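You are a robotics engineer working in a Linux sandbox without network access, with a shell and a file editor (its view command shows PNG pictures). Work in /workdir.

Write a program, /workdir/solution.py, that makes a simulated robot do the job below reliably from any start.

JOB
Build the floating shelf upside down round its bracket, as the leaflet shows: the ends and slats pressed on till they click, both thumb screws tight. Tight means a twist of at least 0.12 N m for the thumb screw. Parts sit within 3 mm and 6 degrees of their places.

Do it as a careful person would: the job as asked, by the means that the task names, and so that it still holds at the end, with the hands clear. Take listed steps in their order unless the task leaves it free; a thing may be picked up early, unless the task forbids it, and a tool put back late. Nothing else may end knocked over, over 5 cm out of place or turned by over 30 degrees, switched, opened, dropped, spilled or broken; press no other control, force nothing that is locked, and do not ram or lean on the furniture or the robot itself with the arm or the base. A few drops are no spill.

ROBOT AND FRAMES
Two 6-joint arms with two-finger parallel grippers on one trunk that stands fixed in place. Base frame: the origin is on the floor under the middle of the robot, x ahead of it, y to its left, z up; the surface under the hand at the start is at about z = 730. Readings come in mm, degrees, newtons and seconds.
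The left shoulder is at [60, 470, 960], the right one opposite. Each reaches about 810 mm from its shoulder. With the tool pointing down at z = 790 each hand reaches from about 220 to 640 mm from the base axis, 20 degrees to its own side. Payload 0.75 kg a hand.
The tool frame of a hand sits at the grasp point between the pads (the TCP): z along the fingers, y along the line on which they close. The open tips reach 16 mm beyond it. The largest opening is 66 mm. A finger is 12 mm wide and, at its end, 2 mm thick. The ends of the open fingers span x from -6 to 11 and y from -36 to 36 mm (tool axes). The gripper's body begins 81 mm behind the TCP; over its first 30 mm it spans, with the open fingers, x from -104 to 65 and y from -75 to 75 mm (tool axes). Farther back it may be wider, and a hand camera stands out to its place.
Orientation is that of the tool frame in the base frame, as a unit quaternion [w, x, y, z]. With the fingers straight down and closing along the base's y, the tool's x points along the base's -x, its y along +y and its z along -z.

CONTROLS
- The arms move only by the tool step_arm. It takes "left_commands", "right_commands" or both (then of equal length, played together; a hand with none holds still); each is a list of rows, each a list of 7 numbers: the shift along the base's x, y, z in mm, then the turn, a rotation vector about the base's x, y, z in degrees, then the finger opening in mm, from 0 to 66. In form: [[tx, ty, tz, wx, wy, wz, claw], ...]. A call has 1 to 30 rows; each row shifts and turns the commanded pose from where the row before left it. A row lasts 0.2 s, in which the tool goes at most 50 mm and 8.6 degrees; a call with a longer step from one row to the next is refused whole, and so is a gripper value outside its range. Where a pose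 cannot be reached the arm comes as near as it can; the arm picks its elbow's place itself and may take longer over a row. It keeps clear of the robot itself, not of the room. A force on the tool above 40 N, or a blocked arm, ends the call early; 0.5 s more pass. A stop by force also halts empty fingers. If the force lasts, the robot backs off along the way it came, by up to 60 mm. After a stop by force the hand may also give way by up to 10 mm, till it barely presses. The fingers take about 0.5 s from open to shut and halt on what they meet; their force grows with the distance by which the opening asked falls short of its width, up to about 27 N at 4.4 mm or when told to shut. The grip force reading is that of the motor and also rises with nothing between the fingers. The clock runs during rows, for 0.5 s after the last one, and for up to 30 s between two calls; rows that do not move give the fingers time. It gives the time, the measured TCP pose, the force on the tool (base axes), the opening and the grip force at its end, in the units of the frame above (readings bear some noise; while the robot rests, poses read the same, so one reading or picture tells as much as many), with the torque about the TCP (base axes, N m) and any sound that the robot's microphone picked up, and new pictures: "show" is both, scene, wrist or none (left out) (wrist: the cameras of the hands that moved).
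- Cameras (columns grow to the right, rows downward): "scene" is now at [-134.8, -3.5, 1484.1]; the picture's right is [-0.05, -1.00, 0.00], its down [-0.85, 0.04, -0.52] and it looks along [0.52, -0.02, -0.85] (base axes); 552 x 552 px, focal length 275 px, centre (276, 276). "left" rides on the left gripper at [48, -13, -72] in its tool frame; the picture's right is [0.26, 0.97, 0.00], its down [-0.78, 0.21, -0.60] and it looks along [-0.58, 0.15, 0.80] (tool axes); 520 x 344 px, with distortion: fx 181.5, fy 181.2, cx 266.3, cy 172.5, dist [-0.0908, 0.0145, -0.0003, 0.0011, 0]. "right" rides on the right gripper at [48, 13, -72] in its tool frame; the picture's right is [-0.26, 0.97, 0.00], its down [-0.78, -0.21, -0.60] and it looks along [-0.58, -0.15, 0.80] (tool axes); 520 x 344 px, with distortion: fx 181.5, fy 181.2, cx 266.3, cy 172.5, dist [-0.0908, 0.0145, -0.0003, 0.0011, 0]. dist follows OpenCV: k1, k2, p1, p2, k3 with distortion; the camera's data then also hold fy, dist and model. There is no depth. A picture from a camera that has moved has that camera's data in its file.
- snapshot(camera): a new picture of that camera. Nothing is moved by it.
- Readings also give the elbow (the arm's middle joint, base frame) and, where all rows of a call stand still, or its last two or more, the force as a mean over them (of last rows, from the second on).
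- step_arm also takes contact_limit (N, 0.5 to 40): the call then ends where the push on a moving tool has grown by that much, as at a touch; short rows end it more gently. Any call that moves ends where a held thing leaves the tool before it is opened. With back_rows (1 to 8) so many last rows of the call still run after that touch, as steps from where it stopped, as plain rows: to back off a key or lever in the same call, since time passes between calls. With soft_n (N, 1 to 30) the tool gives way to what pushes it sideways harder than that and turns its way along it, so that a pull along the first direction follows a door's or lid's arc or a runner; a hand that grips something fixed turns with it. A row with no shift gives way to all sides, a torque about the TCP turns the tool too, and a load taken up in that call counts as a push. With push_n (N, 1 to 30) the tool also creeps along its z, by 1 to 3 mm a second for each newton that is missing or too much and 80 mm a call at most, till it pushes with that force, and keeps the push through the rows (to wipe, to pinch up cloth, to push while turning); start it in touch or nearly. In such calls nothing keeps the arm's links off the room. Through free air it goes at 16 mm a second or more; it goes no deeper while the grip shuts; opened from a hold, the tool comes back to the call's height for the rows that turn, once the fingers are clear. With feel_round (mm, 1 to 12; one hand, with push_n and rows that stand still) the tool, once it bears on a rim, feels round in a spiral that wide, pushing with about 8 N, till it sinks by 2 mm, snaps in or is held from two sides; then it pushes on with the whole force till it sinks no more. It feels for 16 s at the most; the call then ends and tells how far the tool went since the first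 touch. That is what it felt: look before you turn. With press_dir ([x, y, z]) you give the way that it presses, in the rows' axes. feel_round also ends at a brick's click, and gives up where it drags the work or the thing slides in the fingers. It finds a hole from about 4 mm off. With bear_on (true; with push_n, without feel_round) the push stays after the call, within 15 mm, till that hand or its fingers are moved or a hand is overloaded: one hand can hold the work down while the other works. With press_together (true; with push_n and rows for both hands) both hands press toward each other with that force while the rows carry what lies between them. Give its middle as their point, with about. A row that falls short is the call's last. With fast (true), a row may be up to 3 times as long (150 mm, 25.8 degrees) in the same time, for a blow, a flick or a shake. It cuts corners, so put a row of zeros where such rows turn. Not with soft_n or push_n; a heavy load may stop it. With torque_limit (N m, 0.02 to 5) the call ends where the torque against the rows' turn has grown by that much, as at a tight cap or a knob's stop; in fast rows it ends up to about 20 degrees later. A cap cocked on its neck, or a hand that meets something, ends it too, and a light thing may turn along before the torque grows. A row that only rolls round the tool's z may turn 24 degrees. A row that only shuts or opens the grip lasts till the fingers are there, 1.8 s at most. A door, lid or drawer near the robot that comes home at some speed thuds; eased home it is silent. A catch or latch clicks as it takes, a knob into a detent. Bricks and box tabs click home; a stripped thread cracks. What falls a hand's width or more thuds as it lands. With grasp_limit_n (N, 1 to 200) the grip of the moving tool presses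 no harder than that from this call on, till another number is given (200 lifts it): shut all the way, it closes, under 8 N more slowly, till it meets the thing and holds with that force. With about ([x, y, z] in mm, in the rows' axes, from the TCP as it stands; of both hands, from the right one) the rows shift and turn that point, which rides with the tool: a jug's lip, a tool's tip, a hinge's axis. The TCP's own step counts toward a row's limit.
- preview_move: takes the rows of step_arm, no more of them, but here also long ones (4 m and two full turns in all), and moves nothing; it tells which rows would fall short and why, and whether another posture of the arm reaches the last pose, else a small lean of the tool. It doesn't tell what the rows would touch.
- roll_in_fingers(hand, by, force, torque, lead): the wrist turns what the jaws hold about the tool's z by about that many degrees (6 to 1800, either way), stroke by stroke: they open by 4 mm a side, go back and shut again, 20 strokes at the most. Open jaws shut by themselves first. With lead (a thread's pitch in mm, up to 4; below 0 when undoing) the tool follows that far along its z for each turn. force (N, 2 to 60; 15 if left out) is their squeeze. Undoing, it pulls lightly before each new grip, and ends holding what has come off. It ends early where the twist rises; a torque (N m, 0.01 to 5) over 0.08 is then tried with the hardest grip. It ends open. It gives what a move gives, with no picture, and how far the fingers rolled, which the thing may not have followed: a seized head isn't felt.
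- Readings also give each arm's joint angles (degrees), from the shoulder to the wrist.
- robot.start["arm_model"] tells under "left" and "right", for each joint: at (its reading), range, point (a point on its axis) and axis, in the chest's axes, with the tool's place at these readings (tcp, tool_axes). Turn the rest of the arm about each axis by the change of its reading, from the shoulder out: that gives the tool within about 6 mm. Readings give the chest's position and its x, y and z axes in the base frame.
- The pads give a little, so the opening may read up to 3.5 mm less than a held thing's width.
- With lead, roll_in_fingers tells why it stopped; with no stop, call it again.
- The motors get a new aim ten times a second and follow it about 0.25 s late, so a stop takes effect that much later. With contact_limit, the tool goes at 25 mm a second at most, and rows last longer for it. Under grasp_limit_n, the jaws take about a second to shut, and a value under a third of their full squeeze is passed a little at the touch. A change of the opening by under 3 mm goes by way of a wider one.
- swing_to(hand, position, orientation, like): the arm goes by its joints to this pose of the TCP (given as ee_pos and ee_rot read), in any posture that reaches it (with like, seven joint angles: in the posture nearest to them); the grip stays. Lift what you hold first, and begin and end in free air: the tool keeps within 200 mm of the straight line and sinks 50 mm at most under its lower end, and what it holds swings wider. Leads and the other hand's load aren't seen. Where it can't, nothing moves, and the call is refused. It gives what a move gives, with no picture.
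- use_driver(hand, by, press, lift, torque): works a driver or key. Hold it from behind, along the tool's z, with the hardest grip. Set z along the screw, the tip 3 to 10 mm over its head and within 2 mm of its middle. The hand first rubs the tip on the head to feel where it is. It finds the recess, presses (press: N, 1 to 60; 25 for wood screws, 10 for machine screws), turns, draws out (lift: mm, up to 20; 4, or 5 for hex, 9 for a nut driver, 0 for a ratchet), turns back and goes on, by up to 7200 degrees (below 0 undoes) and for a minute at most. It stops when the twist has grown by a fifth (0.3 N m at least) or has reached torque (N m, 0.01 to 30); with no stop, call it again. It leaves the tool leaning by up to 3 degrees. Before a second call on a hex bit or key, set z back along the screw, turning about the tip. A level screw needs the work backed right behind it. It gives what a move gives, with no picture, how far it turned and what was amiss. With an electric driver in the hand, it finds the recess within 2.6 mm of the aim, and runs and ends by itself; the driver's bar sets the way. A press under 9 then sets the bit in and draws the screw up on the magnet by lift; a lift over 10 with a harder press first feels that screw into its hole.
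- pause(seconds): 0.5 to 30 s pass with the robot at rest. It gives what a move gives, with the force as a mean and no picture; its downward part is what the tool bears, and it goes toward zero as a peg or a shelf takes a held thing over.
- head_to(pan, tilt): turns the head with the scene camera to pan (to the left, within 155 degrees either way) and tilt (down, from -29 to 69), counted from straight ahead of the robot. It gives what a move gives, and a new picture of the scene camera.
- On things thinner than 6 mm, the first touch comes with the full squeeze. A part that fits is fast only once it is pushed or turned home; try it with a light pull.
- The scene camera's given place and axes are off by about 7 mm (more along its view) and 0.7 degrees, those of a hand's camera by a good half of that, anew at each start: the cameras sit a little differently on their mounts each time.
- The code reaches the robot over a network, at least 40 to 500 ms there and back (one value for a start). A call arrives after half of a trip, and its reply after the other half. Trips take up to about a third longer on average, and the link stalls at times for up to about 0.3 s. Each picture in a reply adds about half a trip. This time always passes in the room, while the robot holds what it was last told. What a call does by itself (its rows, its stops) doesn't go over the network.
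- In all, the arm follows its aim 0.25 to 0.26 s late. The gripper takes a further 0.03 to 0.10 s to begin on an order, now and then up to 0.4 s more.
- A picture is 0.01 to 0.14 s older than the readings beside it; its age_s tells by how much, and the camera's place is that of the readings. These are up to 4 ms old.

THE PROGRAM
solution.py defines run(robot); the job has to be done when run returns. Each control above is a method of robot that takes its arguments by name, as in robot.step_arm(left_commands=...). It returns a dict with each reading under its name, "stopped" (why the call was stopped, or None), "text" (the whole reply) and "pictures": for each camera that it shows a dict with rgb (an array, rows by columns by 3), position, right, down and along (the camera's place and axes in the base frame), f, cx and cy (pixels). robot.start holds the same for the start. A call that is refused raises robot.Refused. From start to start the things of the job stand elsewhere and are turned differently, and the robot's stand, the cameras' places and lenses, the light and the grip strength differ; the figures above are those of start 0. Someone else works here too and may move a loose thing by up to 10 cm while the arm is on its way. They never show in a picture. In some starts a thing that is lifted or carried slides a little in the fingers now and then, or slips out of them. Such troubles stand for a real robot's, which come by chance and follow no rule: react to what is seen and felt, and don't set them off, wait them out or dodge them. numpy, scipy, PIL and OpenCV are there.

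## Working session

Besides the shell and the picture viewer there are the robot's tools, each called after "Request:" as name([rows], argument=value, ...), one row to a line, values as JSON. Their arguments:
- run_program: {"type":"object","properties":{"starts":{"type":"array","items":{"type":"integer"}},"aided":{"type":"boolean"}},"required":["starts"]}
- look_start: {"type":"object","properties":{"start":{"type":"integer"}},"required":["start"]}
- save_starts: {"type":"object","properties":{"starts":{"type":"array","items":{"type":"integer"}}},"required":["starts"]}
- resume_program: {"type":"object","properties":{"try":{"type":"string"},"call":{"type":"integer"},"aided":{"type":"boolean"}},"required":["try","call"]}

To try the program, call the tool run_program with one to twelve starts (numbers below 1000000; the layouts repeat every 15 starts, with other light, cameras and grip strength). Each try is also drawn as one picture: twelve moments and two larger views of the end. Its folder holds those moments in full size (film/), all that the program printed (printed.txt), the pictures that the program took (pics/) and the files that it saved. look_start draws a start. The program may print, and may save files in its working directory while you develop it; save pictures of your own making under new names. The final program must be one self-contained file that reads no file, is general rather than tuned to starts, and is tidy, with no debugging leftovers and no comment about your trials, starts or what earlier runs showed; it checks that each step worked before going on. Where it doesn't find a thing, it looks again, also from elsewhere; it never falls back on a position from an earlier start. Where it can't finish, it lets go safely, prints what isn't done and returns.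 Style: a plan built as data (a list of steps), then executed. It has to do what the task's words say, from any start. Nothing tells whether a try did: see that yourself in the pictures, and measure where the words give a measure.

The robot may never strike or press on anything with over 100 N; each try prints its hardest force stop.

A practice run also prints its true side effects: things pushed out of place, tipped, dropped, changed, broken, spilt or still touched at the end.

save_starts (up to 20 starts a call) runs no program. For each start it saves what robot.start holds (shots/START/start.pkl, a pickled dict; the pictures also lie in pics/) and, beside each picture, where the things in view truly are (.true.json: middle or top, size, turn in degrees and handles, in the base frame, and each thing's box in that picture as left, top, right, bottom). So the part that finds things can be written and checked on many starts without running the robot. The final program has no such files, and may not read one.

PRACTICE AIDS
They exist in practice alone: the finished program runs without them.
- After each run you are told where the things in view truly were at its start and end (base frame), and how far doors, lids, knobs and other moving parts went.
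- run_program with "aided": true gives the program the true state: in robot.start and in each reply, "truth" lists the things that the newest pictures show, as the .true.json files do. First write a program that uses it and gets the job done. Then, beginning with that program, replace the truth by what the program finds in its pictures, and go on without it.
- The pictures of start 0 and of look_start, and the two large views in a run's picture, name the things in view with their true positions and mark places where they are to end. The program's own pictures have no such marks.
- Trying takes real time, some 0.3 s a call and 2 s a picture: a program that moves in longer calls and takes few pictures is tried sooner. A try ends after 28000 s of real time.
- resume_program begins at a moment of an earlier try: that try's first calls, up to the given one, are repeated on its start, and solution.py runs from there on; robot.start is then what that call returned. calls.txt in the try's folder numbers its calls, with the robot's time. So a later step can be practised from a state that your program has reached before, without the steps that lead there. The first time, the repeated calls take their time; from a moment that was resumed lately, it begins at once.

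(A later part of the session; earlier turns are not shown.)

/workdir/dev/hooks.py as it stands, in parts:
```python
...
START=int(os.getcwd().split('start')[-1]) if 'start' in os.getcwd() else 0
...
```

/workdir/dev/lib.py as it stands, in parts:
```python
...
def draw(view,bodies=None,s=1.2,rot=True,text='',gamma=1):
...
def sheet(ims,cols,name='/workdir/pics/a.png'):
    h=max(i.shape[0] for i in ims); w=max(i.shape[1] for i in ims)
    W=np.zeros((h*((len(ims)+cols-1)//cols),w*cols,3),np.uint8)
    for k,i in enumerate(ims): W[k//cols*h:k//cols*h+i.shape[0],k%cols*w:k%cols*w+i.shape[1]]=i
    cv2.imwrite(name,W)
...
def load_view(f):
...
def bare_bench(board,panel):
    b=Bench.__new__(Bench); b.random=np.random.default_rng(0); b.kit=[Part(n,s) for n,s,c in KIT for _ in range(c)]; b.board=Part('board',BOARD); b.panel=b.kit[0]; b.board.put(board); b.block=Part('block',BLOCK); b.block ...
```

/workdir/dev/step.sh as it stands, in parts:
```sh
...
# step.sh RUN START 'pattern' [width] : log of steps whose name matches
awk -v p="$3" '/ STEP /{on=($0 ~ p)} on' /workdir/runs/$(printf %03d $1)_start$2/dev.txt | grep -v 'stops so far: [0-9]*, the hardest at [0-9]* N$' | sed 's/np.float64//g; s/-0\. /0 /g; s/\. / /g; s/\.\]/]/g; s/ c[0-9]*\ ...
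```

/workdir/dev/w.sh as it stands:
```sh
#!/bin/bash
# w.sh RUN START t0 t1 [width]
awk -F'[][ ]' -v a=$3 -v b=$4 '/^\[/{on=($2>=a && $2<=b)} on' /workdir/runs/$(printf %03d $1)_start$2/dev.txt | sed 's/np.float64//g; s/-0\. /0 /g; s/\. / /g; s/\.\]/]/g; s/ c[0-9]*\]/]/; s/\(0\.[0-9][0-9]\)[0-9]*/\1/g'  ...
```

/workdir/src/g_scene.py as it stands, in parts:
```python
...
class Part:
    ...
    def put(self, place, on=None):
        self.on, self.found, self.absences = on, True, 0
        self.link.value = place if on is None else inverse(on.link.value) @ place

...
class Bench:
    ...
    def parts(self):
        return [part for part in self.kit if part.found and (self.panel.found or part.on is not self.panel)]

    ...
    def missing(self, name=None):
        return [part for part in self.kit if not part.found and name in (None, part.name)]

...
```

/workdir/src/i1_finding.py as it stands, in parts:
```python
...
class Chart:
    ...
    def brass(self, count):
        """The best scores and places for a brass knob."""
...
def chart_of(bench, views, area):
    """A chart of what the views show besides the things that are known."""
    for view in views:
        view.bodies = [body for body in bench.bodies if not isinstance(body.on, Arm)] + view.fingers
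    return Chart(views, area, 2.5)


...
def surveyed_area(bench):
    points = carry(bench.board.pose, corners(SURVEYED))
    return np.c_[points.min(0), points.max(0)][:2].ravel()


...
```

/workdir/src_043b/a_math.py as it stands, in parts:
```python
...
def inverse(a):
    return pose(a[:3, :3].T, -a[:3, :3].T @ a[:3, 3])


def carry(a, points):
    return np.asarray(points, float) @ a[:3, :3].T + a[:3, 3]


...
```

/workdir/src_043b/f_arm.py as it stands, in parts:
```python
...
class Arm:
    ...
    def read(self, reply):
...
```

```bash
cd /workdir; grep -E '\] (screw|LEG thumb|TROUBLE|at thumb|ABSENT)' runs/044_start56/dev.txt | cut -c1-220 | sed 's/np.float64//g'; echo; grep -E '\] (screw|LEG thumb|TROUBLE|at thumb|DROP)' runs/044_start1014/dev.txt | sed 's/np.float64//g'| cut -c1-220 | head -50; cat dev/det2.py; cat dev/lib.py | head -60; cat dev/st.py
```

```text
[102 c64] screw [553.93 179.57 772.] [((0.65), 5, None), ((0.65), 4, None), ((0.64), 6, None), ((0.66), 5, None), ((0.65), 0, 'block')]
[140 c79] screw [556.43 -572.93 802.] [((0.21), 11, None), ((0.2), 11, None), ((0.21), 10, None), ((0.2), 14, None)]
[151 c85] screw [661.43 -195.43 748.] [((0.4), 88, None), ((0.39), 113, None), ((0.34), 116, None), ((0.34), 67, None)]
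[160 c91] screw [638.93 -312.93 760.] [((0.31), 30, None), ((0.35), 23, None), ((0.34), 51, None), ((0.34), 48, None)]
[160 c91] TROUBLE find the parts not found: thumb screw 
[218 c131] screw [653.93 -195.43 754.] [((0.41), 87, None), ((0.38), 112, None), ((0.37), 61, None), ((0.36), 40, None)]
[236 c138] screw [556.43 -575.43 802.] [((0.21), 65, None), ((0.22), 123, None), ((0.2), 37, None), ((0.19), 120, None)]
[248 c144] screw [638.93 -310.43 760.] [((0.35), 37, None), ((0.35), 59, None), ((0.35), 23, None), ((0.35), 52, None)]
[280 c158] screw [538.93 187.07 802.] [((0.41), 21, None), ((0.35), 5, None), ((0.37), 31, None), ((0.37), 22, None)]
[280 c158] TROUBLE find the parts not found: thumb screw 
[338 c198] screw [661.43 -195.43 748.] [((0.41), 83, None), ((0.44), 85, None), ((0.43), 46, None), ((0.38), 101, None)]
[367 c214] ABSENT thumb screw
[401 c232] screw [513.21 -392.7 790.] [((0.22), 128, None), ((0.21), 55, None), ((0.22), 34, None), ((0.17), 84, None)]
[412 c238] screw [655.71 -195.2 754.] [((0.4), 87, None), ((0.38), 84, None), ((0.4), 92, None), ((0.39), 88, None)]
[421 c244] screw [638.21 -312.7 760.] [((0.35), 29, None), ((0.32), 38, None), ((0.3), 68, None), ((0.33), 15, None)]
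[433 c250] screw [648.21 -192.7 760.] [((0.32), 100, None), ((0.34), 39, None), ((0.3), 69, None), ((0.29), 78, None)]
[486 c283] screw [636.43 234.57 736.] [((0.68), 178, None), ((0.51), 52, None), ((0.49), 69, None), ((0.44), 59, None)]
[1140 c727] LEG thumb screw 8.97 right Passing [0. 1. 38. -102. 133. 13.] [391.02 -190.83 787.] 29.60
[1183 c737] at thumb screw [0.4 -0.74 0.44 -0.03 0.1 -0.4]
[1206 c751] at thumb screw [0.87 -0.61 0.18 0.06 0.28 0.15]
[1367 c844] LEG thumb screw 2.48 left Stop [0. -1. 41. 83. 144. -11.] [393.74 30.94 787.] -2.65
[1386 c854] at thumb screw [-0.09 0.37 -0.47 -0.16 0.09 -0.21]

[100 c64] screw [591.22 131.01 754.] [((0.68), 1, None), ((0.67), 2, None), ((0.66), 1, None), ((0.68), 1, None)]
[116 c70] screw [593.72 186.01 760.] [((0.68), 5, None), ((0.65), 2, None), ((0.65), 5, None), ((0.66), 5, None)]
[730 c489] LEG thumb screw 6.87 left Stop [0. 5. 37. 99. 99. -44.] [390.97 -172.83 787.] 28.41
[746 c499] at thumb screw [-0.96 0.5 0.07 -0.13 -0.15 -0.02]
[756 c505] DROP thumb screw [389.56 -166.96 832.66]
[760 c508] TROUBLE put the right thumb screw in dropped on purpose 
[823 c534] screw [397.2 47.7 790.] [((0.27), 0, 'panel')]
[838 c542] screw [674.7 -239.8 760.] [((0.39), 44, None), ((0.36), 28, None), ((0.36), 12, None), ((0.36), 47, None)]
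[860 c551] screw [397.2 45.2 784.] [((0.2), 0, 'panel')]
[877 c558] screw [397.2 47.7 784.] [((0.24), 0, 'panel')]
[896 c566] screw [389.7 -172.3 802.] [((0.44), 0, 'panel')]
[916 c574] screw [397.2 47.7 784.] [((0.21), 0, 'panel')]
[970 c608] screw [396.22 48.51 790.] [((0.28), 0, 'panel')]
[985 c614] screw [571.22 168.51 802.] [((0.21), 100, None), ((0.19), 22, None), ((0.2), 19, None), ((0.19), 61, None)]
[1007 c622] screw [548.72 -546.49 802.] [((0.22), 48, None), ((0.21), 52, None), ((0.2), 10, None), ((0.2), 12, None)]
[1022 c628] screw [391.22 -158.99 802.] [((0.44), 13, None), ((0.42), 35, None), ((0.39), 15, None), ((0.42), 6, None)]
[1022 c628] TROUBLE find the parts not found: thumb screw 
[1056 c645] screw [679.7 -242.3 754.] [((0.4), 42, None), ((0.38), 46, None), ((0.37), 35, None), ((0.39), 50, None)]
[1075 c652] screw [397.2 47.7 784.] [((0.28), 0, 'panel')]
[1090 c660] screw [694.7 -119.8 736.] [((0.4), 61, None), ((0.39), 62, None), ((0.12), 79, None), ((0.39), 55, None)]
[1108 c667] screw [394.7 47.7 784.] [((0.31), 0, 'panel')]
[1125 c674] screw [392.2 -172.3 802.] [((0.4), 0, 'panel')]
[1147 c682] screw [397.2 47.7 790.] [((0.22), 0, 'panel')]
[1204 c717] screw [396.22 48.51 790.] [((0.28), 0, 'panel')]
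[1224 c725] screw [556.22 -538.99 802.] [((0.29), 124, None), ((0.28), 33, None), ((0.25), 41, None), ((0.23), 18, None)]
[1243 c733] screw [583.72 213.51 802.] [((0.27), 94, None), ((0.27), 96, None), ((0.27), 69, None), ((0.25), 14, None)]
[1261 c740] screw [561.22 181.01 802.] [((0.23), 41, None), ((0.22), 174, None), ((0.2), 8, None), ((0.2), 40, None)]
[1261 c740] TROUBLE find the parts not found: thumb screw 
[1297 c757] screw [392.2 -167.3 802.] [((0.47), 0, 'panel')]
[1297 c757] LEG thumb screw 0.84 right Stop [-1. 0. 38. -169. 45. 22.] [391.1 -171.5 787.] -1.43
[1318 c769] at thumb screw [0.25 -0.35 -0.46 0.02 0.3 0.07]
[1485 c867] LEG thumb screw 1.37 left Stop [-1. 0. 38. -175. 23. 23.] [396.23 49.82 787.] 117.27
[1505 c881] at thumb screw [0.79 -0.48 0.86 -0.07 0. -0.14]
[1516 c889] DROP thumb screw [395.07 52.83 820.58]
[1520 c892] TROUBLE put the left thumb screw in dropped on purpose 
[1585 c918] screw [422.56 42.73 796.] [((0.71), 94, None), ((0.72), 92, None), ((0.56), 85, None), ((0.49), 89, None)]
[1585 c918] LEG thumb screw 11.31 right Passing [0. -2. 38. -127. 97. 32.] [397.83 50.06 787.] -63.29
[1626 c928] at thumb screw [0.74 1.11 0.2 0.17 0.15 0.2]
[1648 c942] at thumb screw [0.75 -0.73 -0.43 -0.12 0.08 0.23]
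exec(open('/workdir/dev/lib.py').read())
# det2.py RUN START first last [-v]: replays find_parts on these views, parts known as in the last one
a=[int(x) for x in sys.argv[1:] if x[0]!='-']; run=f'runs/{a[0]:03d}_start{a[1]}'
views=[load_view(f'{run}/v{n:03d}.pkl') for n in range(a[2],a[3]+1)]; last=views[-1]
bench=bare_bench(last.d['board'],last.parts[0].pose)
for p in last.parts[1:]: bench.missing(p.name)[0].put(p.pose)
bx,by=bench.board.pose[:2,3]; t=time.process_time()
d=find_parts(bench,views,(bx-250,bx+260,by-440,by+470)); print(time.process_time()-t,[(n,p.round()) for n,p in d if bench.missing(n)])
import glob,pickle,sys,time,os
for _f in sorted(glob.glob('/workdir/src/*.py')): exec(compile(open(_f).read(),_f,'exec'))
np.set_printoptions(precision=2,suppress=True,linewidth=190)
def camT(pic):
    u,_,v=np.linalg.svd(np.stack([pic['right'],pic['down'],pic['along']],1)); return pose(u@v,pic['position'])
def readT(st,h):
    q=st[h+'_ee_rot']; return pose(Rotation.from_quat([*q[1:],q[0]]).as_matrix(),st[h+'_ee_pos'])
def draw(view,bodies=None,s=1.2,rot=True,text='',gamma=1):
    im=cv2.resize(np.ascontiguousarray(view.rgb[...,::-1]),None,fx=s,fy=s,interpolation=cv2.INTER_CUBIC)
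    if gamma!=1: im=(255*(im/255.)**gamma).astype(np.uint8)
    for m in gather([view],bodies,2,3 if s>1.5 else 4):
        hit=(m.strength*np.exp(-.5*(m.offsets/.9)**4)).max(1)
        for p,h in zip(m.pixels,hit): cv2.circle(im,tuple(np.int32(((p+.5)*s-.5)*16)),12,(0,255,0) if h>.3 else (255,0,255),-1,cv2.LINE_AA,4)
    if rot and view.rgb.shape[0]!=view.rgb.shape[1]: im=np.ascontiguousarray(im[::-1,::-1])
    cv2.putText(im,str(text),(4,14),0,.5,(0,255,255),1)
    return im
def sheet(ims,cols,name='/workdir/pics/a.png'):
    h=max(i.shape[0] for i in ims); w=max(i.shape[1] for i in ims)
    W=np.zeros((h*((len(ims)+cols-1)//cols),w*cols,3),np.uint8)
    for k,i in enumerate(ims): W[k//cols*h:k//cols*h+i.shape[0],k%cols*w:k%cols*w+i.shape[1]]=i
    cv2.imwrite(name,W)
def survey(s): return [e for e in pickle.load(open(glob.glob(f'/workdir/runs/00[67]_start{s}/log.pkl')[0],'rb')) if 'pic' in e]
def truths(L):
    th={}
    for e in L:
        for x in e['truth'] or []: th[(x['name'],tuple(x['centre']))]=x
    return list(th.values())
def true_bodies(th):
    B=[]
    for x in th:
        c=x['centre']; n=x['name']; z=x['foot_top_z'][0]; k=None
        if x['tilt']: continue
        if 'rib' in n: k='RIB',shift(c[0],c[1],z)@turn(Z,x['yaw']+90)
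        if 'spar' in n: k='SPAR',shift(c[0],c[1],z)@turn(Z,x['yaw'])
        if 'end piece' in n: k='END',shift(c[0],c[1],z)@turn(Z,x['yaw']+90)
        if 'slat' in n: k=('DRILLED' if 'drill' in n and 'DRILLED' in globals() else 'SLAT'),shift(c[0],c[1],z)@turn(Z,x['yaw'])
        if 'panel' in n: k='PANEL',shift(c[0],c[1],z)@turn(Z,x['yaw']+90)
        if 'board' in n: k='BOARD',shift(c[0],c[1],739)@turn(Z,x['yaw']+90)
        if 'bracket' in n and 'BRACKET' in globals(): k='BRACKET',shift(c[0],c[1],z)@turn(Z,x['yaw']+90)
        if 'screw' in n and 'SCREW' in globals(): k='SCREW',shift(c[0],c[1],z)
        if k: b=Body(globals()[k[0]],[Link(k[1])]); b.name=k[0]; B.append(b)
    return B
MOUNTS=pickle.load(open('/workdir/dev/mounts.pkl','rb'))
def hand_view(e,s,B,mount=None):
    h=e['cam']; t=Link(readT(e['state'],h)); w=e['state'][h+'_gripper_width']
    v=View(e['pic'],[t,mount or Link(MOUNTS[s,h])],B+[Body(FINGER,[t,Link(finger_pose(sd,w))],1.0) for sd in (-1,1)]); v.tool=t; v.read=t.value; v.h=h; v.q=np.delete(e['state'][h+'_joint angles'],2); return v
def ortho(v,T,ur,vr,s=4,grid=10,gamma=1,text=''):
    U,W=np.meshgrid(np.arange(ur[0],ur[1],1/s),np.arange(vr[1],vr[0],-1/s)); P=carry(inverse(v.pose)@T,np.stack([U,W,0*U],-1))
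    uv=v.project(P).astype(np.float32); uv[P[...,2]<10]=-9
    im=cv2.remap(np.ascontiguousarray(v.rgb[...,::-1]),uv,None,cv2.INTER_CUBIC); im=(255*(im/255.)**gamma).astype(np.uint8)
    for u in range(int(np.ceil(ur[0]/grid))*grid,int(ur[1]),grid):
        x=int(round((u-ur[0])*s)); im[::3,x]=(255,0,0) ; 
        if u%(2*grid)==0: cv2.putText(im,str(u),(x+1,im.shape[0]-3),0,.35,(0,0,255))
    for w in range(int(np.ceil(vr[0]/grid))*grid+0,int(vr[1]),grid):
        y=min(int(round((vr[1]-w)*s)),im.shape[0]-1); im[y,::3]=(255,0,0)
        if w%(2*grid)==0: cv2.putText(im,str(w),(1,y-1),0,.35,(0,0,255))
    cv2.putText(im,str(text),(30,12),0,.45,(0,255,255))
    return im
def plot(series,w=400,h=260,title='',xr=None,yr=None,lines=True):
    im=np.full((h,w,3),255,np.uint8); X_=np.concatenate([s[0] for s in series]); Y_=np.concatenate([s[1] for s in series])
__name__='x'
exec(open('/workdir/dev/dry.py').read())
def state(run,s,n):
    "the bench as the program knew it after look n"
    d=f'/workdir/runs/{run:03d}_start{s}'; b=fake(s%15); seen=set()
    D=pickle.load(open(f'{d}/v{n:03d}.pkl','rb'))
    for k in range(n,0,-1):
        e=pickle.load(open(f'{d}/v{k:03d}.pkl','rb'))
        if e['hand'] not in seen: seen.add(e['hand']); a=getattr(b,e['hand']); a.errors=e['errors']; a.mount.value=e['mount']
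        if len(seen)==2: break
    for p in b.kit: p.found=False
    b.board.put(D['board']); b.block.put(D.get('block',D['board']@BLOCK_PLACE))
    for nm,P,on in D['parts']:
        p=b.missing(nm)[0]; p.put(P,b.panel if on=='panel' else None)
        if on=='panel':
            st=[t for t in PLAN if t.name==nm and norm((t.seat-p.link.value)[:2,3])<8]
            if st: p.seat=st[0].seat; p.fast=True
    b.target=b.panel.pose
    return b
def why(b,p,top=14):
    s=Stop(b,p,p.pose); G=GRASPS[p.shape]; rows=[]
    print(p.name,'board',carry(inverse(b.board.pose),p.middle).round(),'trunk',carry(inverse(b.trunk),p.middle).round(),round(heading(p.pose)),round(tilt(p.pose)),'down:',(tilt(s.tools)>127).sum(),'reach',np.isfinite(s.costs).sum(1))
    for k in np.nonzero(np.isfinite(s.costs).any(0))[0]:
        t=s.tools[k]; o,r=opening_for(b,t,G[k].width,p,p); pts=carry(t,hand_points(o))
        cl={q.name:q.shape.clearance(carry(inverse(q.pose),pts)).min() for q in b.bodies if q is not p}; cl['table']=pts[:,2].min()-TABLE_Z
        w=min(cl,key=cl.get); rows.append((min(r,off_trunk(b,t)),k,(G[k].pose@PINCH)[:3,3].round(),t[:3,2].round(2),t[:3,0].round(1),s.costs[:,k].round(1),round(r,1),w,round(off_trunk(b,t),1)))
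    for r in sorted(rows,key=lambda r:-r[0])[:top]: print(' ',*r[1:])
```

```bash
cd /workdir; export OMP_NUM_THREADS=1 OPENBLAS_NUM_THREADS=1; sed -n 60,120p dev/lib.py | cut -c1-250; grep -E 'look|STEP' runs/044_start56/dev.txt | sed -n 1,75p | cut -c1-50 | tr '\n' ' ' | cut -c1-2500; cat runs/04[134]_start*/dev.txt | grep '] screw' | sed 's/np.float64//g' | python -c "
import sys,re,numpy as np
v=[max(float(x) for x in re.findall(r'\(\((-?[\d.]+)\)',l)) for l in sys.stdin if '((' in l]
print(np.histogram(v,np.arange(0.3,0.9,0.03)))"
```

```text
    im=np.full((h,w,3),255,np.uint8); X_=np.concatenate([s[0] for s in series]); Y_=np.concatenate([s[1] for s in series])
    x0,x1=xr or (X_.min(),X_.max()+1e-9); y0,y1=yr or (Y_.min(),Y_.max()+1e-9)
    f=lambda x,y:(int(40+(x-x0)/(x1-x0)*(w-50)),int(h-20-(y-y0)/(y1-y0)*(h-40)))
    for v in np.linspace(y0,y1,5): cv2.line(im,f(x0,v),f(x1,v),(220,220,220)); cv2.putText(im,'%.2f'%v,(0,f(x0,v)[1]+3),0,.35,(0,0,0))
    for v in np.linspace(x0,x1,5): cv2.putText(im,'%.1f'%v,(f(v,y0)[0]-15,h-5),0,.35,(0,0,0))
    for k,s in enumerate(series):
        c=[(255,0,0),(0,0,255),(0,160,0),(200,0,200),(0,160,200),(100,100,100),(200,160,0),(0,0,0)][k%8]; P=[f(x,y) for x,y in zip(*s)]
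        for a,b in zip(P,P[1:]):
            if lines: cv2.line(im,a,b,c,1,cv2.LINE_AA)
        for a in P: cv2.circle(im,a,2,c,-1)
    cv2.putText(im,title,(45,12),0,.45,(0,0,0)); return im
SHAPES=dict(block=BLOCK,rib=RIB,spar=SPAR,end=END,drilled=DRILLED,slat=SLAT,plain=SLAT,panel=PANEL,bracket=BRACKET,screw=SCREW,thumb=SCREW)
def say(*a): V and print('   ',*[np.round(x,2) if not isinstance(x,str) else x for x in a])
V='-v' in sys.argv
NOTE=say
def load_view(f):
    d=pickle.load(open(f,'rb')); tool=Link(d['tool']); parts=[]
    class A: link=tool
    for n,P,on in d['parts']:
        p=Part(n,SHAPES[n.split()[0]],P); parts.append(p)
        if on=='arm': p.put(P,A)
    fingers=[Body(FINGER,[tool,Link(finger_pose(s,d['width']))],1.0) for s in (-1,1)]
    v=View(dict(rgb=d['rgb'],f=d['focal'][0],fy=d['focal'][1],cx=d['centre'][0]+.5,cy=d['centre'][1]+.5,dist=d['dist']),[tool,Link(d['mount'])],[Part('board',STOCKED if d.get('stocked') else BOARD,d['board']),Part('block',BLOCK,d.get('block',d['board
    v.tool=tool; v.parts=parts; v.held=next((p for p in parts if p.on),None); v.fingers=fingers; v.d=d
    return v
def zoom(v,box,s=4,bodies=None,text=''):
    im=draw(v,bodies,s=s,rot=False)[box[1]*s:box[3]*s,box[0]*s:box[2]*s]; im=np.ascontiguousarray(im[::-1,::-1]); cv2.putText(im,str(text),(4,14),0,.5,(0,255,255),1); return im

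def bare_bench(board,panel):
    b=Bench.__new__(Bench); b.random=np.random.default_rng(0); b.kit=[Part(n,s) for n,s,c in KIT for _ in range(c)]; b.board=Part('board',BOARD); b.panel=b.kit[0]; b.board.put(board); b.block=Part('block',BLOCK); b.block.put(board@BLOCK_PLACE); b.pan
[0 c0] STEP find the board and the panel [23 c17]  look 1 l 0.4s [-8.9 -18.1 0.7 1. 1.9 -1. [23 c17]  look 2 l 0.1s [0.4 -1.4 0.6 -0.3 -0.2 -0 [23 c17]  look 3 l 0.1s [-0.4 -1. -0.4 0.1 -0.1 0. [43 c31]  look 4 r 0.3s [19.2 15.5 4.4 -2. -0.8 -1 [43 c31]  look 5 r 0.1s [0.2 1.4 0.4 -0. 0. -0.5]  [43 c31]  look 6 r 0.1s [0.8 -1.8 0.1 0.4 -0.1 -0. [43 c31]  look 7 r 0.2s [19.2 15.5 4.4 -2. -0.8 -1 [43 c31]  look 8 r 0.1s [-0.7 -0.7 0.2 0.3 -0.1 -0 [43 c31]  look 9 r 0.1s [0.2 0.6 0.2 -0. -0. -0.]  [43 c31]  look 10 r 0.1s [28.4 -0.2 -0.6 -1.6 1.6  [43 c31]  look 11 r 0.1s [1.3 -2. -0.2 -0.1 -0.2 - [43 c31]  look 12 r 0.1s [-0.1 -1.2 0.2 0.2 0.1 -0 [43 c31] STEP find the parts [46 c33]  look 13 r 0.1s [-0.6 0.2 -0.2 -0. 0. 0.2 [48 c35]  look 14 r 0.1s [-0.4 0.9 -0.3 0.1 0.2 0. [50 c37]  look 15 r 0.1s [-0.2 -0.3 -0. -0.1 0. -0 [53 c39]  look 16 r 0.2s [-0.7 0.3 -0.4 -0.2 -0. - [55 c41]  look 17 r 0.1s [-0.2 0.1 -0.5 -0. 0. 0.] [57 c43]  look 18 r 0.1s [-0.1 -0. -0.1 0.1 0. -0. [61 c45]  look 19 r 0.1s [-0.6 -0.2 0.6 0.1 -0.1 0 [64 c48]  look 20 l 0.1s [-3.6 2. -0.7 -0.1 -0.1 0 [66 c50]  look 21 l 0.1s [-1.6 0.7 1.2 -0. -0. 0.2 [69 c52]  look 22 l 0.1s [-0. 0.2 0.1 0.1 -0. 0.2] [71 c54]  look 23 l 0.1s [-0.7 -0.4 1.4 -0. -0.1 - [73 c56]  look 24 l 0.1s [-0.5 0.4 -0.9 0.1 -0.1 - [75 c58]  look 25 l 0.1s [-0.4 1. -0.1 -0.1 -0.1 0 [94 c60]  look 26 l 0.1s [1. 0.8 0.4 -0. 0.3 0.] P [98 c62]  look 27 l 0.1s [-0.3 -0.2 -0.6 0.1 0. -0 [102 c64]  look 28 l 0.1s [0.6 -1. -0.1 0.1 0.2 0. [111 c67]  look 29 r 0.1s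 [-0.6 0.3 -0.3 0.2 0.1 0 [115 c69]  look 30 r 0.2s [-0.4 -0.1 0.5 -0.2 -0.2 [119 c71]  look 31 r 0.1s [0. -0.2 -0.7 -0.2 -0.1  [128 c74]  look 32 r 0.0s [0.3 -0.1 -0.1 -0. 0. 0. [132 c76]  look 33 r 0.1s [-0.4 0.2 -0.3 -0.2 -0.1 [140 c79]  look 34 r 0.1s [-0.1 -0.1 -0.6 0.1 -0.2 [147 c81]  look 35 r 0.1s [-0.6 0.4 -0.1 -0.1 -0.  [149 c83]  look 36 r 0.1s [-0.3 -0.3 0.8 -0.1 -0.  [151 c85]  look 37 r 0.1s [-0.2 -0. -0.5 0. -0. 0. [154 c87]  look 38 r 0.1s [-0. 0.5 0.2 0.1 -0.1 0. [156 c89]  look 39 r 0.1s [-0.2 -0.2 0.1 -0. -0. 0 [160 c91]  look 40 r 0.1s [-0.3 0.5 -0.1 -0.1 0.1  [169 c96] STEP find the parts [170 c98]  look 41 r 0.1s [-0.2 -0.2 -0.2 0.1 -0.  [172 c100]  look 42 r 0.1s [0.1 0.2 0.1 -0.1 0. 0. [175 c102]  look 43 r 0.1s [-0.1 -0.2 -0. 0. -0. - [177 c104]  look 44 r 0.1s [-0.2 0. 0.2 -0.1 -0.1  [179 c106]  look 45 r 0.1s [-0.1 0.3 0. -0. -0. -0 [181 c108]  look 46 r 0.1s [-0.2 -0.5 0. 0.1 0. 0. [184 c110]  look 47 r 0.1s [-0.1 0. 0.4 0.1 0.1 0. [18
(array([ 7,  8,  8, 14, 10,  3,  2,  1,  3,  7, 13, 11, 12, 11, 11,  5,  1,
        0,  0,  0]), array([0.3 , 0.33, 0.36, 0.39, 0.42, 0.45, 0.48, 0.51, 0.54, 0.57, 0.6 ,
       0.63, 0.66, 0.69, 0.72, 0.75, 0.78, 0.81, 0.84, 0.87, 0.9 ]))
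```

```bash
cd /workdir; export OMP_NUM_THREADS=1 OPENBLAS_NUM_THREADS=1; cat > dev/kn.py <<'E'
exec(open('/workdir/dev/lib.py').read())
# kn.py RUN START first last: brass candidates in these views against the truth
a=[int(x) for x in sys.argv[1:] if x[0]!='-']; run=f'runs/{a[0]:03d}_start{a[1]}'
views=[load_view(f'{run}/v{n:03d}.pkl') for n in range(a[2],a[3]+1)]; last=views[-1]
bench=bare_bench(last.d['board'],last.parts[0].pose)
for p in last.parts[1:]: bench.missing(p.name)[0].put(p.pose)
ch=chart_of(bench,views,surveyed_area(bench))
print({tuple(x['centre']):x['tilt'] for v in views for x in v.d['truth'] or [] if 'screw' in x['name']})
for t,k in ch.brass(14): print(round(float(t),3),k.round(),carry(inverse(bench.board.pose),k).round())
sheet([draw(v,[],0.9,text=n) for n,v in zip(range(a[2],a[3]+1),views)][-6:],3)
E
python dev/kn.py 44 56 13 25
```

```text
{(649.0, 252.0, 745.0): 180, (569.0, 195.0, 758.0): 0}
0.202 [559. 180. 766.] [147. 297.  27.]
0.202 [ 296. -363.  754.] [-111. -248.   15.]
0.167 [ 519. -365.  754.] [ 111. -249.   15.]
0.144 [ 296. -333.  784.] [-112. -218.   45.]
0.141 [631. 237. 736.] [219. 355.  -3.]
0.14 [ 556. -555.  802.] [ 150. -438.   63.]
0.132 [ 646. -193.  760.] [237. -75.  21.]
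0.125 [ 636. -310.  760.] [ 228. -193.   21.]
0.097 [594. 235. 802.] [182. 352.  63.]
0.061 [534. 157. 802.] [122. 274.  63.]
0.06 [ 619. -325.  790.] [ 211. -208.   51.]
0.054 [329. 185. 802.] [-83. 300.  63.]
0.048 [666. -83. 766.] [256.  35.  27.]
0.04 [586. 190. 790.] [174. 307.  51.]
```

View /workdir/pics/a.png

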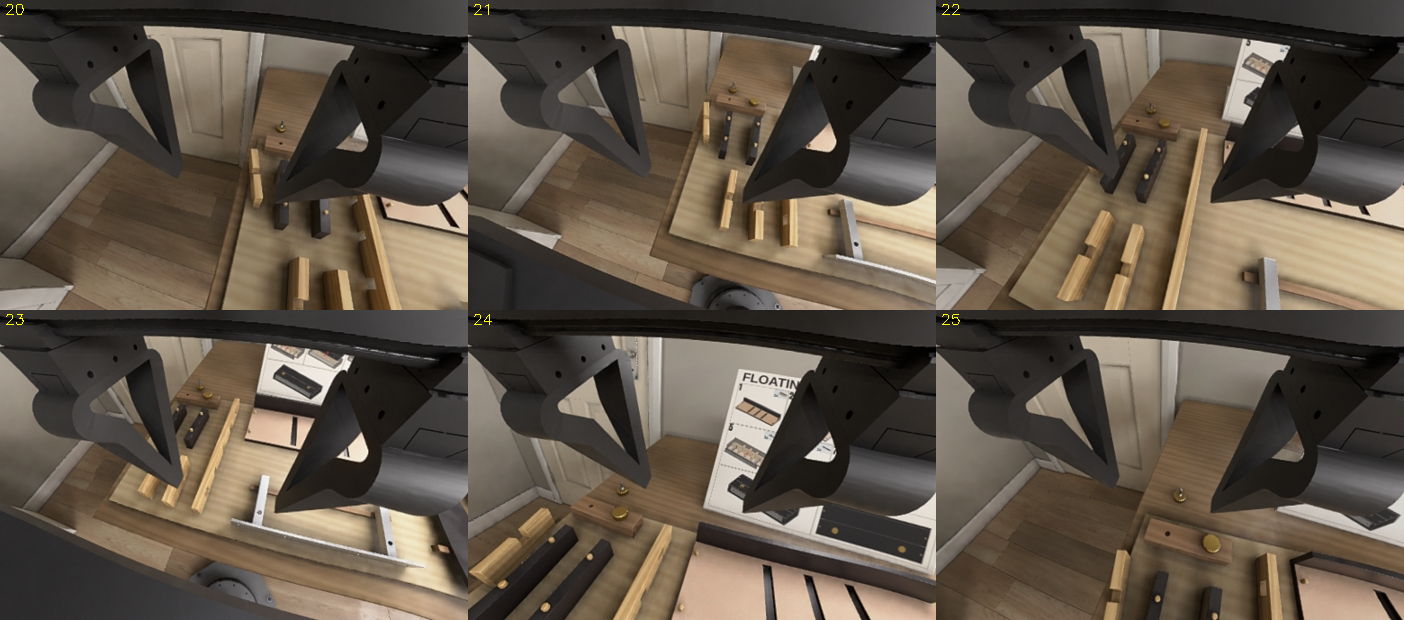

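```bash
cd /workdir; export OMP_NUM_THREADS=1 OPENBLAS_NUM_THREADS=1; sed -n '/c58\]/,/c96\]/p' runs/044_start56/dev.txt | cut -c1-150; echo; sed -n '/c250\]/,/c283\]/p' runs/044_start56/dev.txt | cut -c1-120; cat dev/dry.py | head -40
```

```text
[75 c58]  look 25 l 0.1s [-0.4 1. -0.1 -0.1 -0.1 0.] P0.87/167 B0.70/77 
[75 c58] block [-0.66 0.38 0. 0. 0. -0.36] (np.float64(0.6059237010830374), 432)
[75 c58] found drilled slat 0.96 [407.23 -364.43 754.] 0.00
[75 c58] found plain slat 0.86 [406.64 -454.58 754.] 0.00
[75 c58] found bracket 0.69 [306.09 -113.64 754.5] 0.00
[75 c58] found spar 0.69 [409.1 99.66 755.] 0.00
[75 c58] found rib 0.75 [469.19 277. 757.5] 0.00
[75 c58] found end 0.75 [451.66 229.37 757.25] 0.00
[75 c58] found end 0.73 [450.76 169.46 757.25] 0.00
[75 c58] found rib 0.72 [309.85 203.02 757.5] 0.00
[75 c58] found rib 0.71 [305.53 155.46 757.5] 0.00
[94 c60]  look 26 l 0.1s [1. 0.8 0.4 -0. 0.3 0.] P0.83/110 B0.66/100 
[98 c62]  look 27 l 0.1s [-0.3 -0.2 -0.6 0.1 0. -0.1] P0.80/146 B0.84/42 
[102 c64]  look 28 l 0.1s [0.6 -1. -0.1 0.1 0.2 0.] P0.80/285 B0.89/198 
[102 c64] screw [553.93 179.57 772.] [(np.float64(0.65), 5, None), (np.float64(0.65), 4, None), (np.float64(0.64), 6, None), (np.float64(0.66), 5, Non
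[111 c67]  look 29 r 0.1s [-0.6 0.3 -0.3 0.2 0.1 0.] P0.90/38 B0.53/361 
[115 c69]  look 30 r 0.2s [-0.4 -0.1 0.5 -0.2 -0.2 0.2] P0.77/160 B0.45/205 
[119 c71]  look 31 r 0.1s [0. -0.2 -0.7 -0.2 -0.1 -0.] P0.00/0 B0.48/244 
[128 c74]  look 32 r 0.0s [0.3 -0.1 -0.1 -0. 0. 0.1] P0.00/0 B0.59/81 
[132 c76]  look 33 r 0.1s [-0.4 0.2 -0.3 -0.2 -0.1 0.1] P0.00/0 B0.40/147 
[140 c79]  look 34 r 0.1s [-0.1 -0.1 -0.6 0.1 -0.2 0.] P0.79/232 B0.66/329 
[140 c79] screw [556.43 -572.93 802.] [(np.float64(0.21), 11, None), (np.float64(0.2), 11, None), (np.float64(0.21), 10, None), (np.float64(0.2), 14, 
[147 c81]  look 35 r 0.1s [-0.6 0.4 -0.1 -0.1 -0. -0.1] P0.72/277 B0.38/48 
[149 c83]  look 36 r 0.1s [-0.3 -0.3 0.8 -0.1 -0. -0.] P0.74/350 B0.47/54 
[151 c85]  look 37 r 0.1s [-0.2 -0. -0.5 0. -0. 0.1] P0.70/282 B0.43/48 
[151 c85] screw [661.43 -195.43 748.] [(np.float64(0.4), 88, None), (np.float64(0.39), 113, None), (np.float64(0.34), 116, None), (np.float64(0.34), 6
[154 c87]  look 38 r 0.1s [-0. 0.5 0.2 0.1 -0.1 0.1] P0.69/145 B0.52/119 
[156 c89]  look 39 r 0.1s [-0.2 -0.2 0.1 -0. -0. 0.] P0.72/234 B0.83/45 
[160 c91]  look 40 r 0.1s [-0.3 0.5 -0.1 -0.1 0.1 0.] P0.74/153 B0.44/81 
[160 c91] screw [638.93 -312.93 760.] [(np.float64(0.31), 30, None), (np.float64(0.35), 23, None), (np.float64(0.34), 51, None), (np.float64(0.34), 48
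[160 c91] TROUBLE find the parts not found: thumb screw 
[169 c96] STEP find the parts

[433 c250]  look 106 r 0.2s [0. 0. -0.2 -0.1 -0.2 -0.] P0.85/212 B0.61/248 
[433 c250] screw [648.21 -192.7 760.] [(np.float64(0.32), 100, None), (np.float64(0.34), 39, None), (np.float64(0.3), 69
[436 c252]  look 107 r 0.1s [0. -0.1 0.1 -0. -0.1 -0.] P0.75/240 B0.58/288 
[439 c254]  look 108 r 0.2s [0.1 0.1 -0. 0. -0. 0.1] P0.81/531 B0.51/172 
[441 c256]  look 109 r 0.1s [-0.3 -0.2 0.4 -0.1 -0.1 -0.] P0.72/150 B0.49/276 
[444 c258]  look 110 r 0.1s [-0.1 0.4 -0.5 -0.1 0. -0.] P0.67/468 B0.53/176 
[446 c260]  look 111 r 0.1s [-0.2 0.2 -0.5 0. -0.1 0.1] P0.68/125 B0.47/215 
[448 c262]  look 112 r 0.1s [-0.3 0.2 0. -0. -0.1 0.1] P0.77/298 B0.59/225 
[451 c264]  look 113 r 0.1s [-0.5 0.1 0.4 -0. -0.1 -0.1] P0.74/121 B0.49/240 
[459 c267]  look 114 l 0.1s [0.4 0.1 -0.2 -0.1 0.1 0.] P0.74/77 B0.76/82 
[461 c269]  look 115 l 0.1s [0.2 -0.2 0. 0. 0.1 0.] P0.99/6 B0.78/264 
[463 c271]  look 116 l 0.1s [0.2 0.2 0.1 0.1 -0.1 0.1] P0.81/375 B0.65/172 
[465 c273]  look 117 l 0.1s [-0.1 0.2 0. 0.1 0. 0.] P0.78/144 B0.75/313 
[468 c275]  look 118 l 0.1s [-0.2 0. -0.7 0.1 -0. -0.2] P0.91/78 B0.90/90 
[470 c277]  look 119 l 0.1s [0.2 0.4 0. -0. 0. -0.1] P0.00/0 B0.93/87 
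[470 c277] block [-0.43 0.6 0. 0. 0. -0.39] (np.float64(0.5907412327691388), 500)
[478 c279]  look 120 l 0.1s [0.6 0.4 0.6 -0.1 -0. 0.1] P0.75/17 B0.59/69 
[481 c281]  look 121 l 0.1s [-0.6 -0.4 -0.4 0.1 -0.1 -0.1] P0.00/0 B0.89/77 
[486 c283]  look 122 l 0.1s [0.4 -1. 0.1 0. 0.2 -0.] P0.82/214 B0.82/235 
exec(open('/workdir/dev/lib.py').read())
import json
def tru(*a): return ''
def true_part_pose(x):
    n=x['name']; c=np.array(x['centre'],float); nm,sh=[(a,b) for a,b,_ in KIT if a in n][0]
    R=turn(Z,x['yaw']+(90 if sh in (RIB,END,PANEL,BRACKET) else 0))
    if x['tilt']:
        if sh is SCREW: R=turn(Z,TILTWAY(c))@turn(Y,x['tilt'])
        elif sh is BRACKET: R=R@turn(Y,x['tilt'])
        elif sh is RIB: R=turn(Z,-90)@turn(X,90)
        else: R=R@turn(X,90)
    return nm,shift(*c)@R@shift(*-(sh.low+sh.high)/2)
def fake(s,noise=0):
    f=glob.glob(f'shots/{s}/**/*scene*.true.json',recursive=True)
    th=json.load(open(f[0])); th=th if isinstance(th,list) else th.get('things',th)
    st=pickle.load(open(f'shots/{s}/start.pkl','rb'))
    class R: start=st
    b=Bench(R); bd=[x for x in th if 'board' in x['name']][0]; b.board.put(shift(*bd['centre'][:2],739)@turn(Z,bd['yaw']+90))
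    b.block.put(b.board.pose@BLOCK_PLACE)
    global TILTWAY
    TILTWAY=lambda c: 180 if c[0]-bd["centre"][0]>170 else 270
    for x in th:
        if any(a in x['name'] for a,*_ in KIT):
            nm,P=true_part_pose(x); b.missing(nm)[0].put(P)
    b.surveyed=True; return b
LEGS=[]
def set_out(bench,leg):
    part=leg.start.part; x=''
    if isinstance(leg.start,Passing):
        _,given,place=leg.start.ways[bench.arms.index(leg.arm),GRASPS[part.shape].index(leg.grasp)]
        x='PASS'; say(leg.arm.other.joints_for(place@given.pose),leg.arm.joints_for(place@leg.grasp.pose),hands_apart(given.pose,given.width,leg.grasp.pose,leg.grasp.width+16))
    LEGS.append('%s%s:%s%.0f'%(x,part.name[0],leg.arm.hand[0].upper(),leg.cost)); leg.arm.held=part
def put_down(bench,arm,place):
    LEGS[-1]+='>(%d,%d)'%tuple(carry(inverse(bench.board.pose),place[:3,3])[:2]); arm.held.put(place); arm.held=None
real_confirm=confirm_panel
def confirm_panel(bench,arm=None): bench.knocked=False
def drag(bench,t):
    leg=best_leg(Stop(bench,bench.panel,bench.panel.pose),Stop(bench,bench.panel,t,lift=80)); LEGS.append('DRAG%d:%.0f'%(round(gap(bench.board.pose,t)[1]),leg.cost)); bench.panel.put(t)
if __name__=='__main__':
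  for s in [int(a) for a in sys.argv[1:] if a[0]!='-']:
```

```bash
cd /workdir; dev/w.sh 44 43 376 470 170 | head -70; dev/w.sh 44 43 626 682 170 | head -40
```

```text
[376]  look 69 l 0.2s [-0.5 -0.3 -0.4 0 0.2 -0] P0.66/427 B0.59/108 panel:0.66/427[0.1 -0.4 0 0 0 0] E[-10.8 4.4 0] t0.0/0
[376]  look 70 l 0.2s [-0.2 -0.1 -0.2 0 0.1 -0] P0.67/425 B0.61/109 rib:0.85/103[0 -0.1 -0.3 0 -0.1 -0.1] E[-11.8 4.5 0.2] t0.1/0
[376] FINAL rib [0.03 -0.08 -0.34 0 -0.06 -0.12] high -0.28 ((0.85), 103)
[376] STEP set the spar across the ribs
[376] LEG spar 4.19 right Stop [-37 0 26 176 0 39] [477.05 -32.63 749] 89.80
[388]  look 71 r 0.2s [-0.5 0 0 0.2 -0.3 0.1] P0.67/314 B0.67/70 spar:0.46/105[-1.7 -0.2 0 0 0 0.1] E[-9.8 17.8 0] t0.0/0
[392]  look 72 r 0.1s [-0.1 0.2 -0.6 -0.1 0.2 -0.1] P0.63/283 B0.53/194 spar:0.81/137[0 0.1 0 0 0 0] E[-9.9 17.8 0] t0.0/0
[394]  look 73 r 0.2s [0.1 0.1 -0.3 -0.1 0.1 -0] P0.62/216 B0.55/176 spar:0.93/260[0 0 0 0 0 0] E[-9.9 17.8 0] t0.0/0
[400] at spar [-0.76 0.02 0.97 0.06 -0.02 0.12]
[402] width 11.00 25.80
[404]  look 74 r 0.2s [0.1 0 -0.5 -0.1 0.1 -0] P0.62/212 B0.56/161 spar:0.66/263[0 0.5 0 0.1 0.1 0.3] E[-11.1 16.4 -0] t0.4/0
[407]  look 75 r 0.2s [0.3 -0.5 -0.1 -0.1 0 -0.1] P0.68/186 B0.54/130 panel:0.68/186[0.7 -0.5 0 0 0 -0.3] E[-10.9 3.7 0] t0.0/0 spar:0.71/267[-0.1 0.5 -0.1 0.9 0.2 0.3] E
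[409]  look 76 r 0.2s [0 -0.5 0.2 -0.1 0 -0] P0.62/195 B0.58/144 panel:0.62/195[-0.4 0.3 0 0 0 0.1] E[-11.4 4 0] t0.0/0 spar:0.74/262[-0.1 0.1 0 0.3 0.2 0.1] E[-11.9 15.9
[411]  look 77 r 0.3s [0.1 -0.1 0 -0.1 0 -0] P0.60/203 B0.60/165 panel:0.60/203[-0.2 0.4 0 0 0 -0] E[-11.6 4.4 0] t0.0/0 spar:0.73/264[0 -0.5 0.1 -0.3 0.1 -0.2] E[-12 16.
[413] hover [0 -5 35] [1.49 -5.52 34.13]
[414]  bear ((0.0), -5) 2.50 [0.7 -4.8 31.4 0 0.1 0.1] s(484,-48,797)y-91t1
[415]  bear ((0.0), -5) 2.50 [0.9 -3.9 31.2 -0.2 0 -0] s(484,-48,797)y-92t1
[416]  bear ((0.0), -5) 3.50 [1.1 -3.8 31.1 0 -0.2 -0.2] s(484,-48,797)y-92t1
[419]  bear ((0.7), -5) 2.50 [-0.1 -4.3 34.1 -0.1 0.1 -0.3] s(484,-49,799)y-92t1
[420]  bear ((0.7), -5) 2.50 [0.5 -5.6 32 0 -0.1 0.2] s(483,-48,797)y-91t1
[421]  bear ((0.7), -5) 2.50 [0.9 -5.4 31.3 0 -0.1 0.2] s(483,-48,797)y-91t1
[422]  bear ((0.7), -5) 3.50 [1.4 -4.7 31.4 -0.2 -0.3 0.3] s(483,-47,797)y-91t1
[425]  bear ((-0.7), -5) 2.50 [-0.5 -6.7 37.7 0.2 0.2 0.2] s(482,-49,803)y-91t0
[426]  bear ((-0.7), -5) 2.50 [-1.3 -6.9 34.7 0.5 0.4 0.1] s(481,-50,800)y-91t0
[427]  bear ((-0.7), -5) 2.50 [-1.4 -6.8 33.5 0.5 0.3 0.1] s(481,-50,799)y-91t0
[428]  bear ((-0.7), -5) 2.50 [-1.8 -6.1 32.1 0.5 0.3 0.1] s(482,-50,798)y-91t0
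[429]  bear ((-0.7), -5) 2.50 [-1 -4.4 31.4 -0.1 -0.1 0.1] s(484,-50,797)y-91t1
[430]  bear ((-0.7), -5) 3.50 [-1.2 -4.5 31.1 -0.1 -0.1 0.1] s(483,-50,797)y-91t1
[431]  look 78 r 0.2s [-0.1 -0.3 0 -0.1 0 -0] P0.59/202 B0.63/161 panel:0.59/202[0 -0.2 0 0 0 0.1] E[-11.6 4.2 0] t0.0/0 spar:0.76/268[0 -0.1 0 -0.1 0.1 -0.1] E[-12.1 16.
[434]  bear ((0.0), -5) 2.50 [-0.2 -5.7 37.7 0.1 0.1 0.2] s(483,-49,803)y-91t0
[435]  bear ((0.0), -5) 2.50 [-0.5 -6 37.3 0.2 0.2 0.2] s(482,-49,803)y-91t0
[436]  bear ((0.0), -5) 3.50 [-0.6 -6.2 35.6 0.3 0.1 0] s(482,-49,801)y-91t0
[437]  bear ((0.0), -5) 3.50 [-1.1 -6.6 33.5 0.5 0.3 0.1] s(481,-50,799)y-91t0
[438]  bear ((0.0), -5) 3.50 [-0.9 -5.8 32.1 0.1 0.2 0] s(482,-49,798)y-91t0
[439]  bear ((0.0), -5) 3.50 [-1 -5.7 31 0.1 0.3 0] s(482,-50,797)y-91t0
[440]  bear ((0.0), -5) 3.50 [-0.9 -5.6 31 0.1 0.3 0] s(482,-49,797)y-91t0
[443]  bear ((1.4), -5) 2.50 [0.9 -4.1 36.3 -0.4 0 -0.1] s(484,-48,802)y-91t1
[444]  bear ((1.4), -5) 3.50 [0.9 -4.3 36.1 -0.2 0 -0.1] s(484,-48,802)y-91t1
[447]  bear ((-1.4), -5) 2.50 [-1.7 -5.5 38.7 0 0.2 -0.1] s(482,-50,804)y-91t1
[448]  bear ((-1.4), -5) 3.50 [-2 -6.1 36.2 0.2 0.3 -0.1] s(482,-51,802)y-91t0
[449]  bear ((-1.4), -5) 3.50 [-2 -5.6 33.6 0.3 0.4 -0.1] s(482,-50,799)y-91t0
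[450]  bear ((-1.4), -5) 3.50 [-2.3 -5.5 31.9 0.1 0.4 0.1] s(483,-51,797)y-91t1
[451]  bear ((-1.4), -5) 3.50 [-2.7 -5.3 31.5 0.1 0.4 0.1] s(483,-51,797)y-91t1
[452]  look 79 r 0.3s [0 -0.2 -0.2 -0.1 0 -0] P0.63/203 B0.61/154 panel:0.63/203[0 0.4 0 0 0 0] E[-11.5 4.6 0] t0.0/0 spar:0.74/263[0 0.1 0 0 0.1 0.1] E[-11.4 15.9 -1] t0
[455]  bear ((0.4), -5) 2.50 [0.4 -4.7 38.8 -0.1 0 -0.1] s(483,-48,804)y-91t1
[456]  bear ((0.4), -5) 2.50 [0.3 -4.9 38.5 -0.1 0 -0.1] s(483,-48,804)y-91t1
[457]  bear ((0.4), -5) 3.50 [0 -6 36.3 0.1 0.1 0] s(483,-48,801)y-91t0
[458]  bear ((0.4), -5) 3.50 [-1.1 -5.5 31.8 0.1 0.5 -0] s(483,-49,797)y-91t0
[459]  bear ((0.4), -5) 3.50 [-0.8 -4.8 31.4 0 0.4 0.1] s(483,-49,797)y-91t1
[462]  bear ((2.1), -5) 2.50 [1 -7.2 35.2 0.2 0.1 -0.2] s(481,-47,800)y-91t0
[463]  bear ((2.1), -5) 2.50 [0 -6.9 32.6 0.2 0.4 -0] s(481,-48,798)y-91t0
[464]  bear ((2.1), -5) 2.50 [0.6 -6.5 31.3 0.3 0.2 -0.1] s(482,-48,797)y-91t0
[465]  bear ((2.1), -5) 2.50 [1.6 -5 31.5 -0.1 -0.1 -0.1] s(483,-47,797)y-91t1
[466]  bear ((2.1), -5) 3.50 [1.8 -4.7 31.4 -0.2 -0.1 -0.2] s(484,-46,797)y-91t1
[470]  bear ((-2.1), -5) 2.50 [-4.7 -7.3 33.2 0.4 0.5 0.3] s(481,-53,798)y-91t0
[470]  bear ((-2.1), -5) 2.50 [-3.7 -5.1 33.1 -0.1 0.2 -0.1] s(483,-52,798)y-91t1
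[626]  look 93 r 0.1s [0.6 -0.4 -0.6 -0.1 0.3 0.1] P0.67/314 B0.44/246 
[626] confirm [0.27 0.2 0.43 0.42 0.29 0.7 0.7 0.38 0.4 0.4 0.25 0.16 0.24]
[626] STEP set the spar across the ribs
[626] LEG spar 4.27 right Stop [-32 0 28 0 150 0] [476.38 -33.01 749] 89.37
[634]  look 94 r 0.2s [-0.3 -0.2 0.5 0 0 0.1] P0.70/316 B0.61/76 spar:0.50/125[-0.9 0.4 0 0 0 -0.2] E[-9.8 16 0] t0.0/0
[634]  look 95 r 0.1s [-0.2 -0.1 0 0 0 0] P0.68/319 B0.57/75 spar:0.73/126[-0.2 -0.1 0 0 0 -0] E[-9.8 4.3 0] t0.0/0
[638]  look 96 r 0.1s [0.5 0 -0.6 0 0.1 -0] P0.59/213 B0.73/165 spar:0.67/175[0.1 -0.4 0 0 0 -0.2] E[-9.4 4.4 0] t0.0/0
[641]  look 97 r 0.2s [0.2 -0.2 -0.2 0.1 0.1 0] P0.66/129 B0.82/97 spar:0.83/182[0 -0.1 0 0 0 0.3] E[-9.2 4.4 0] t0.0/0
[644] at spar [1.23 0.52 1.14 0.02 0.2 0.08]
[645] width 11.10 25.70
[648]  look 98 r 0.2s [0.1 0 -0.1 0 0 -0] P0.63/148 B0.81/119 spar:0.64/139[0.2 0 0.2 0 -0.3 0.1] E[-10 5.2 0.4] t0.5/0
[651]  look 99 r 0.2s [-0.2 0.6 -0.1 0.1 0.1 0] P0.68/170 B0.64/142 panel:0.68/170[0.3 -1 0 0 0 0.1] E[-11 3.5 0] t0.0/0 spar:0.47/140[0 -0.2 0.1 0.1 0.1 -0.1] E[-11.3 4.
[653]  look 100 r 0.2s [0.1 0.4 0.1 0 0 0] P0.66/181 B0.73/143 panel:0.66/181[-0.1 0.1 0 0 0 0.2] E[-11.1 3.5 0] t0.0/0 spar:0.58/140[0.1 0 0.2 0.1 0.2 -0] E[-11.8 4 -0.1
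[655]  look 101 r 0.2s [0.1 0.4 0.3 0 -0.1 0] P0.69/179 B0.72/146 panel:0.69/179[0.1 0.6 0 0 0 -0.6] E[-10.9 4.2 0] t0.0/0 spar:0.62/137[0.1 0.1 0.1 -0.1 0 0.1] E[-11.8 4
[656] hover [0 -5 35] [-1.42 -5.58 34.2]
[657]  bear ((0.0), -5) 2.50 [0.1 -4.2 32.1 0 0.1 -0.2] s(484,-37,797)y-92t0
[658]  bear ((0.0), -5) 2.50 [-1.2 -5.6 29.7 0 0.3 0.2] s(482,-38,794)y-91t0
[659]  bear ((0.0), -5) 2.50 [-1.8 -7.1 24.1 0.4 0.4 0.3] s(481,-38,789)y-91t1
[660]  bear (0, -4.5) 4 [-1 -7.5 16.9 2.7 0.6 0.4] s(481,-38,782)y-91t3
[661]  bear (0, -4.5) 4 [0.2 -6.1 15.1 2.3 0 0.2] s(482,-37,780)y-91t2
[662]  bear [0 -3.5] 3 [0.9 -4.1 14.9 2 0 -0.1] s(484,-36,780)y-92t2
[664]  bear [0 -2.7] 3.00 [1 -3.9 14.9 2.2 0 -0.2] s(484,-36,780)y-92t2
[666]  bear [0 -1.9] 3.00 [0.8 -3.6 14.8 2.3 0 0] s(485,-36,780)y-91t2
[668]  bear [0 -1.1] 3.00 [1 -2.3 13.9 2.1 0.2 0.3] s(486,-36,779)y-91t2
[670]  bear [0 -0.3] 3.00 [-0.6 -1.2 8.3 2.5 0.4 -0] s(487,-38,774)y-91t3
[671]  bear [0 0.5] 4.50 [-1.3 -2 0.2 1.9 0.4 -0.3] s(486,-38,765)y-91t2
[673]  bear [0 1.3] 4.50 [0.5 0.1 -0.3 0.9 -0.1 -0] s(488,-37,765)y-91t1
[675]  bear [0 2.1] 4.50 [0.9 0.6 -0.5 0.5 0 0.1] s(488,-36,765)y-91t0
[676]  bear (0, (0.55)) 6 [1.1 1 -0.5 0.3 -0.1 0] s(489,-36,765)y-91t0
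[677]  bear [1.1 1.03] 1.00 [1.2 0.9 -0.6 0.3 0 0.1] s(489,-36,765)y-91t0
[682]  look 102 r 0.2s [0 0.2 -0.4 0.1 0.1 0] P0.51/231 B0.62/144 panel:0.51/231[0.6 -0.4 0 0 0 0.1] E[-11.3 3.7 0] t0.0/0
[682]  look 103 r 0.2s [-0.3 -0.1 -0.3 0.1 0 0] P0.57/233 B0.59/146 spar:0.81/135[0 -0.3 -0.6 -0.3 -0.2 -0.3] E[-11.3 3.6 -0.6] t0.4/0
[682] FINAL spar [-0.02 -0.34 -0.58 -0.28 -0.24 -0.32] high 0.07 ((0.81), 135)
[682] STEP set the right end on its dowels
[682] LEG bracket 4.57 right Stop [-48 -16 27 127 -127 0] [362.17 -122.39 739] 0.65
```

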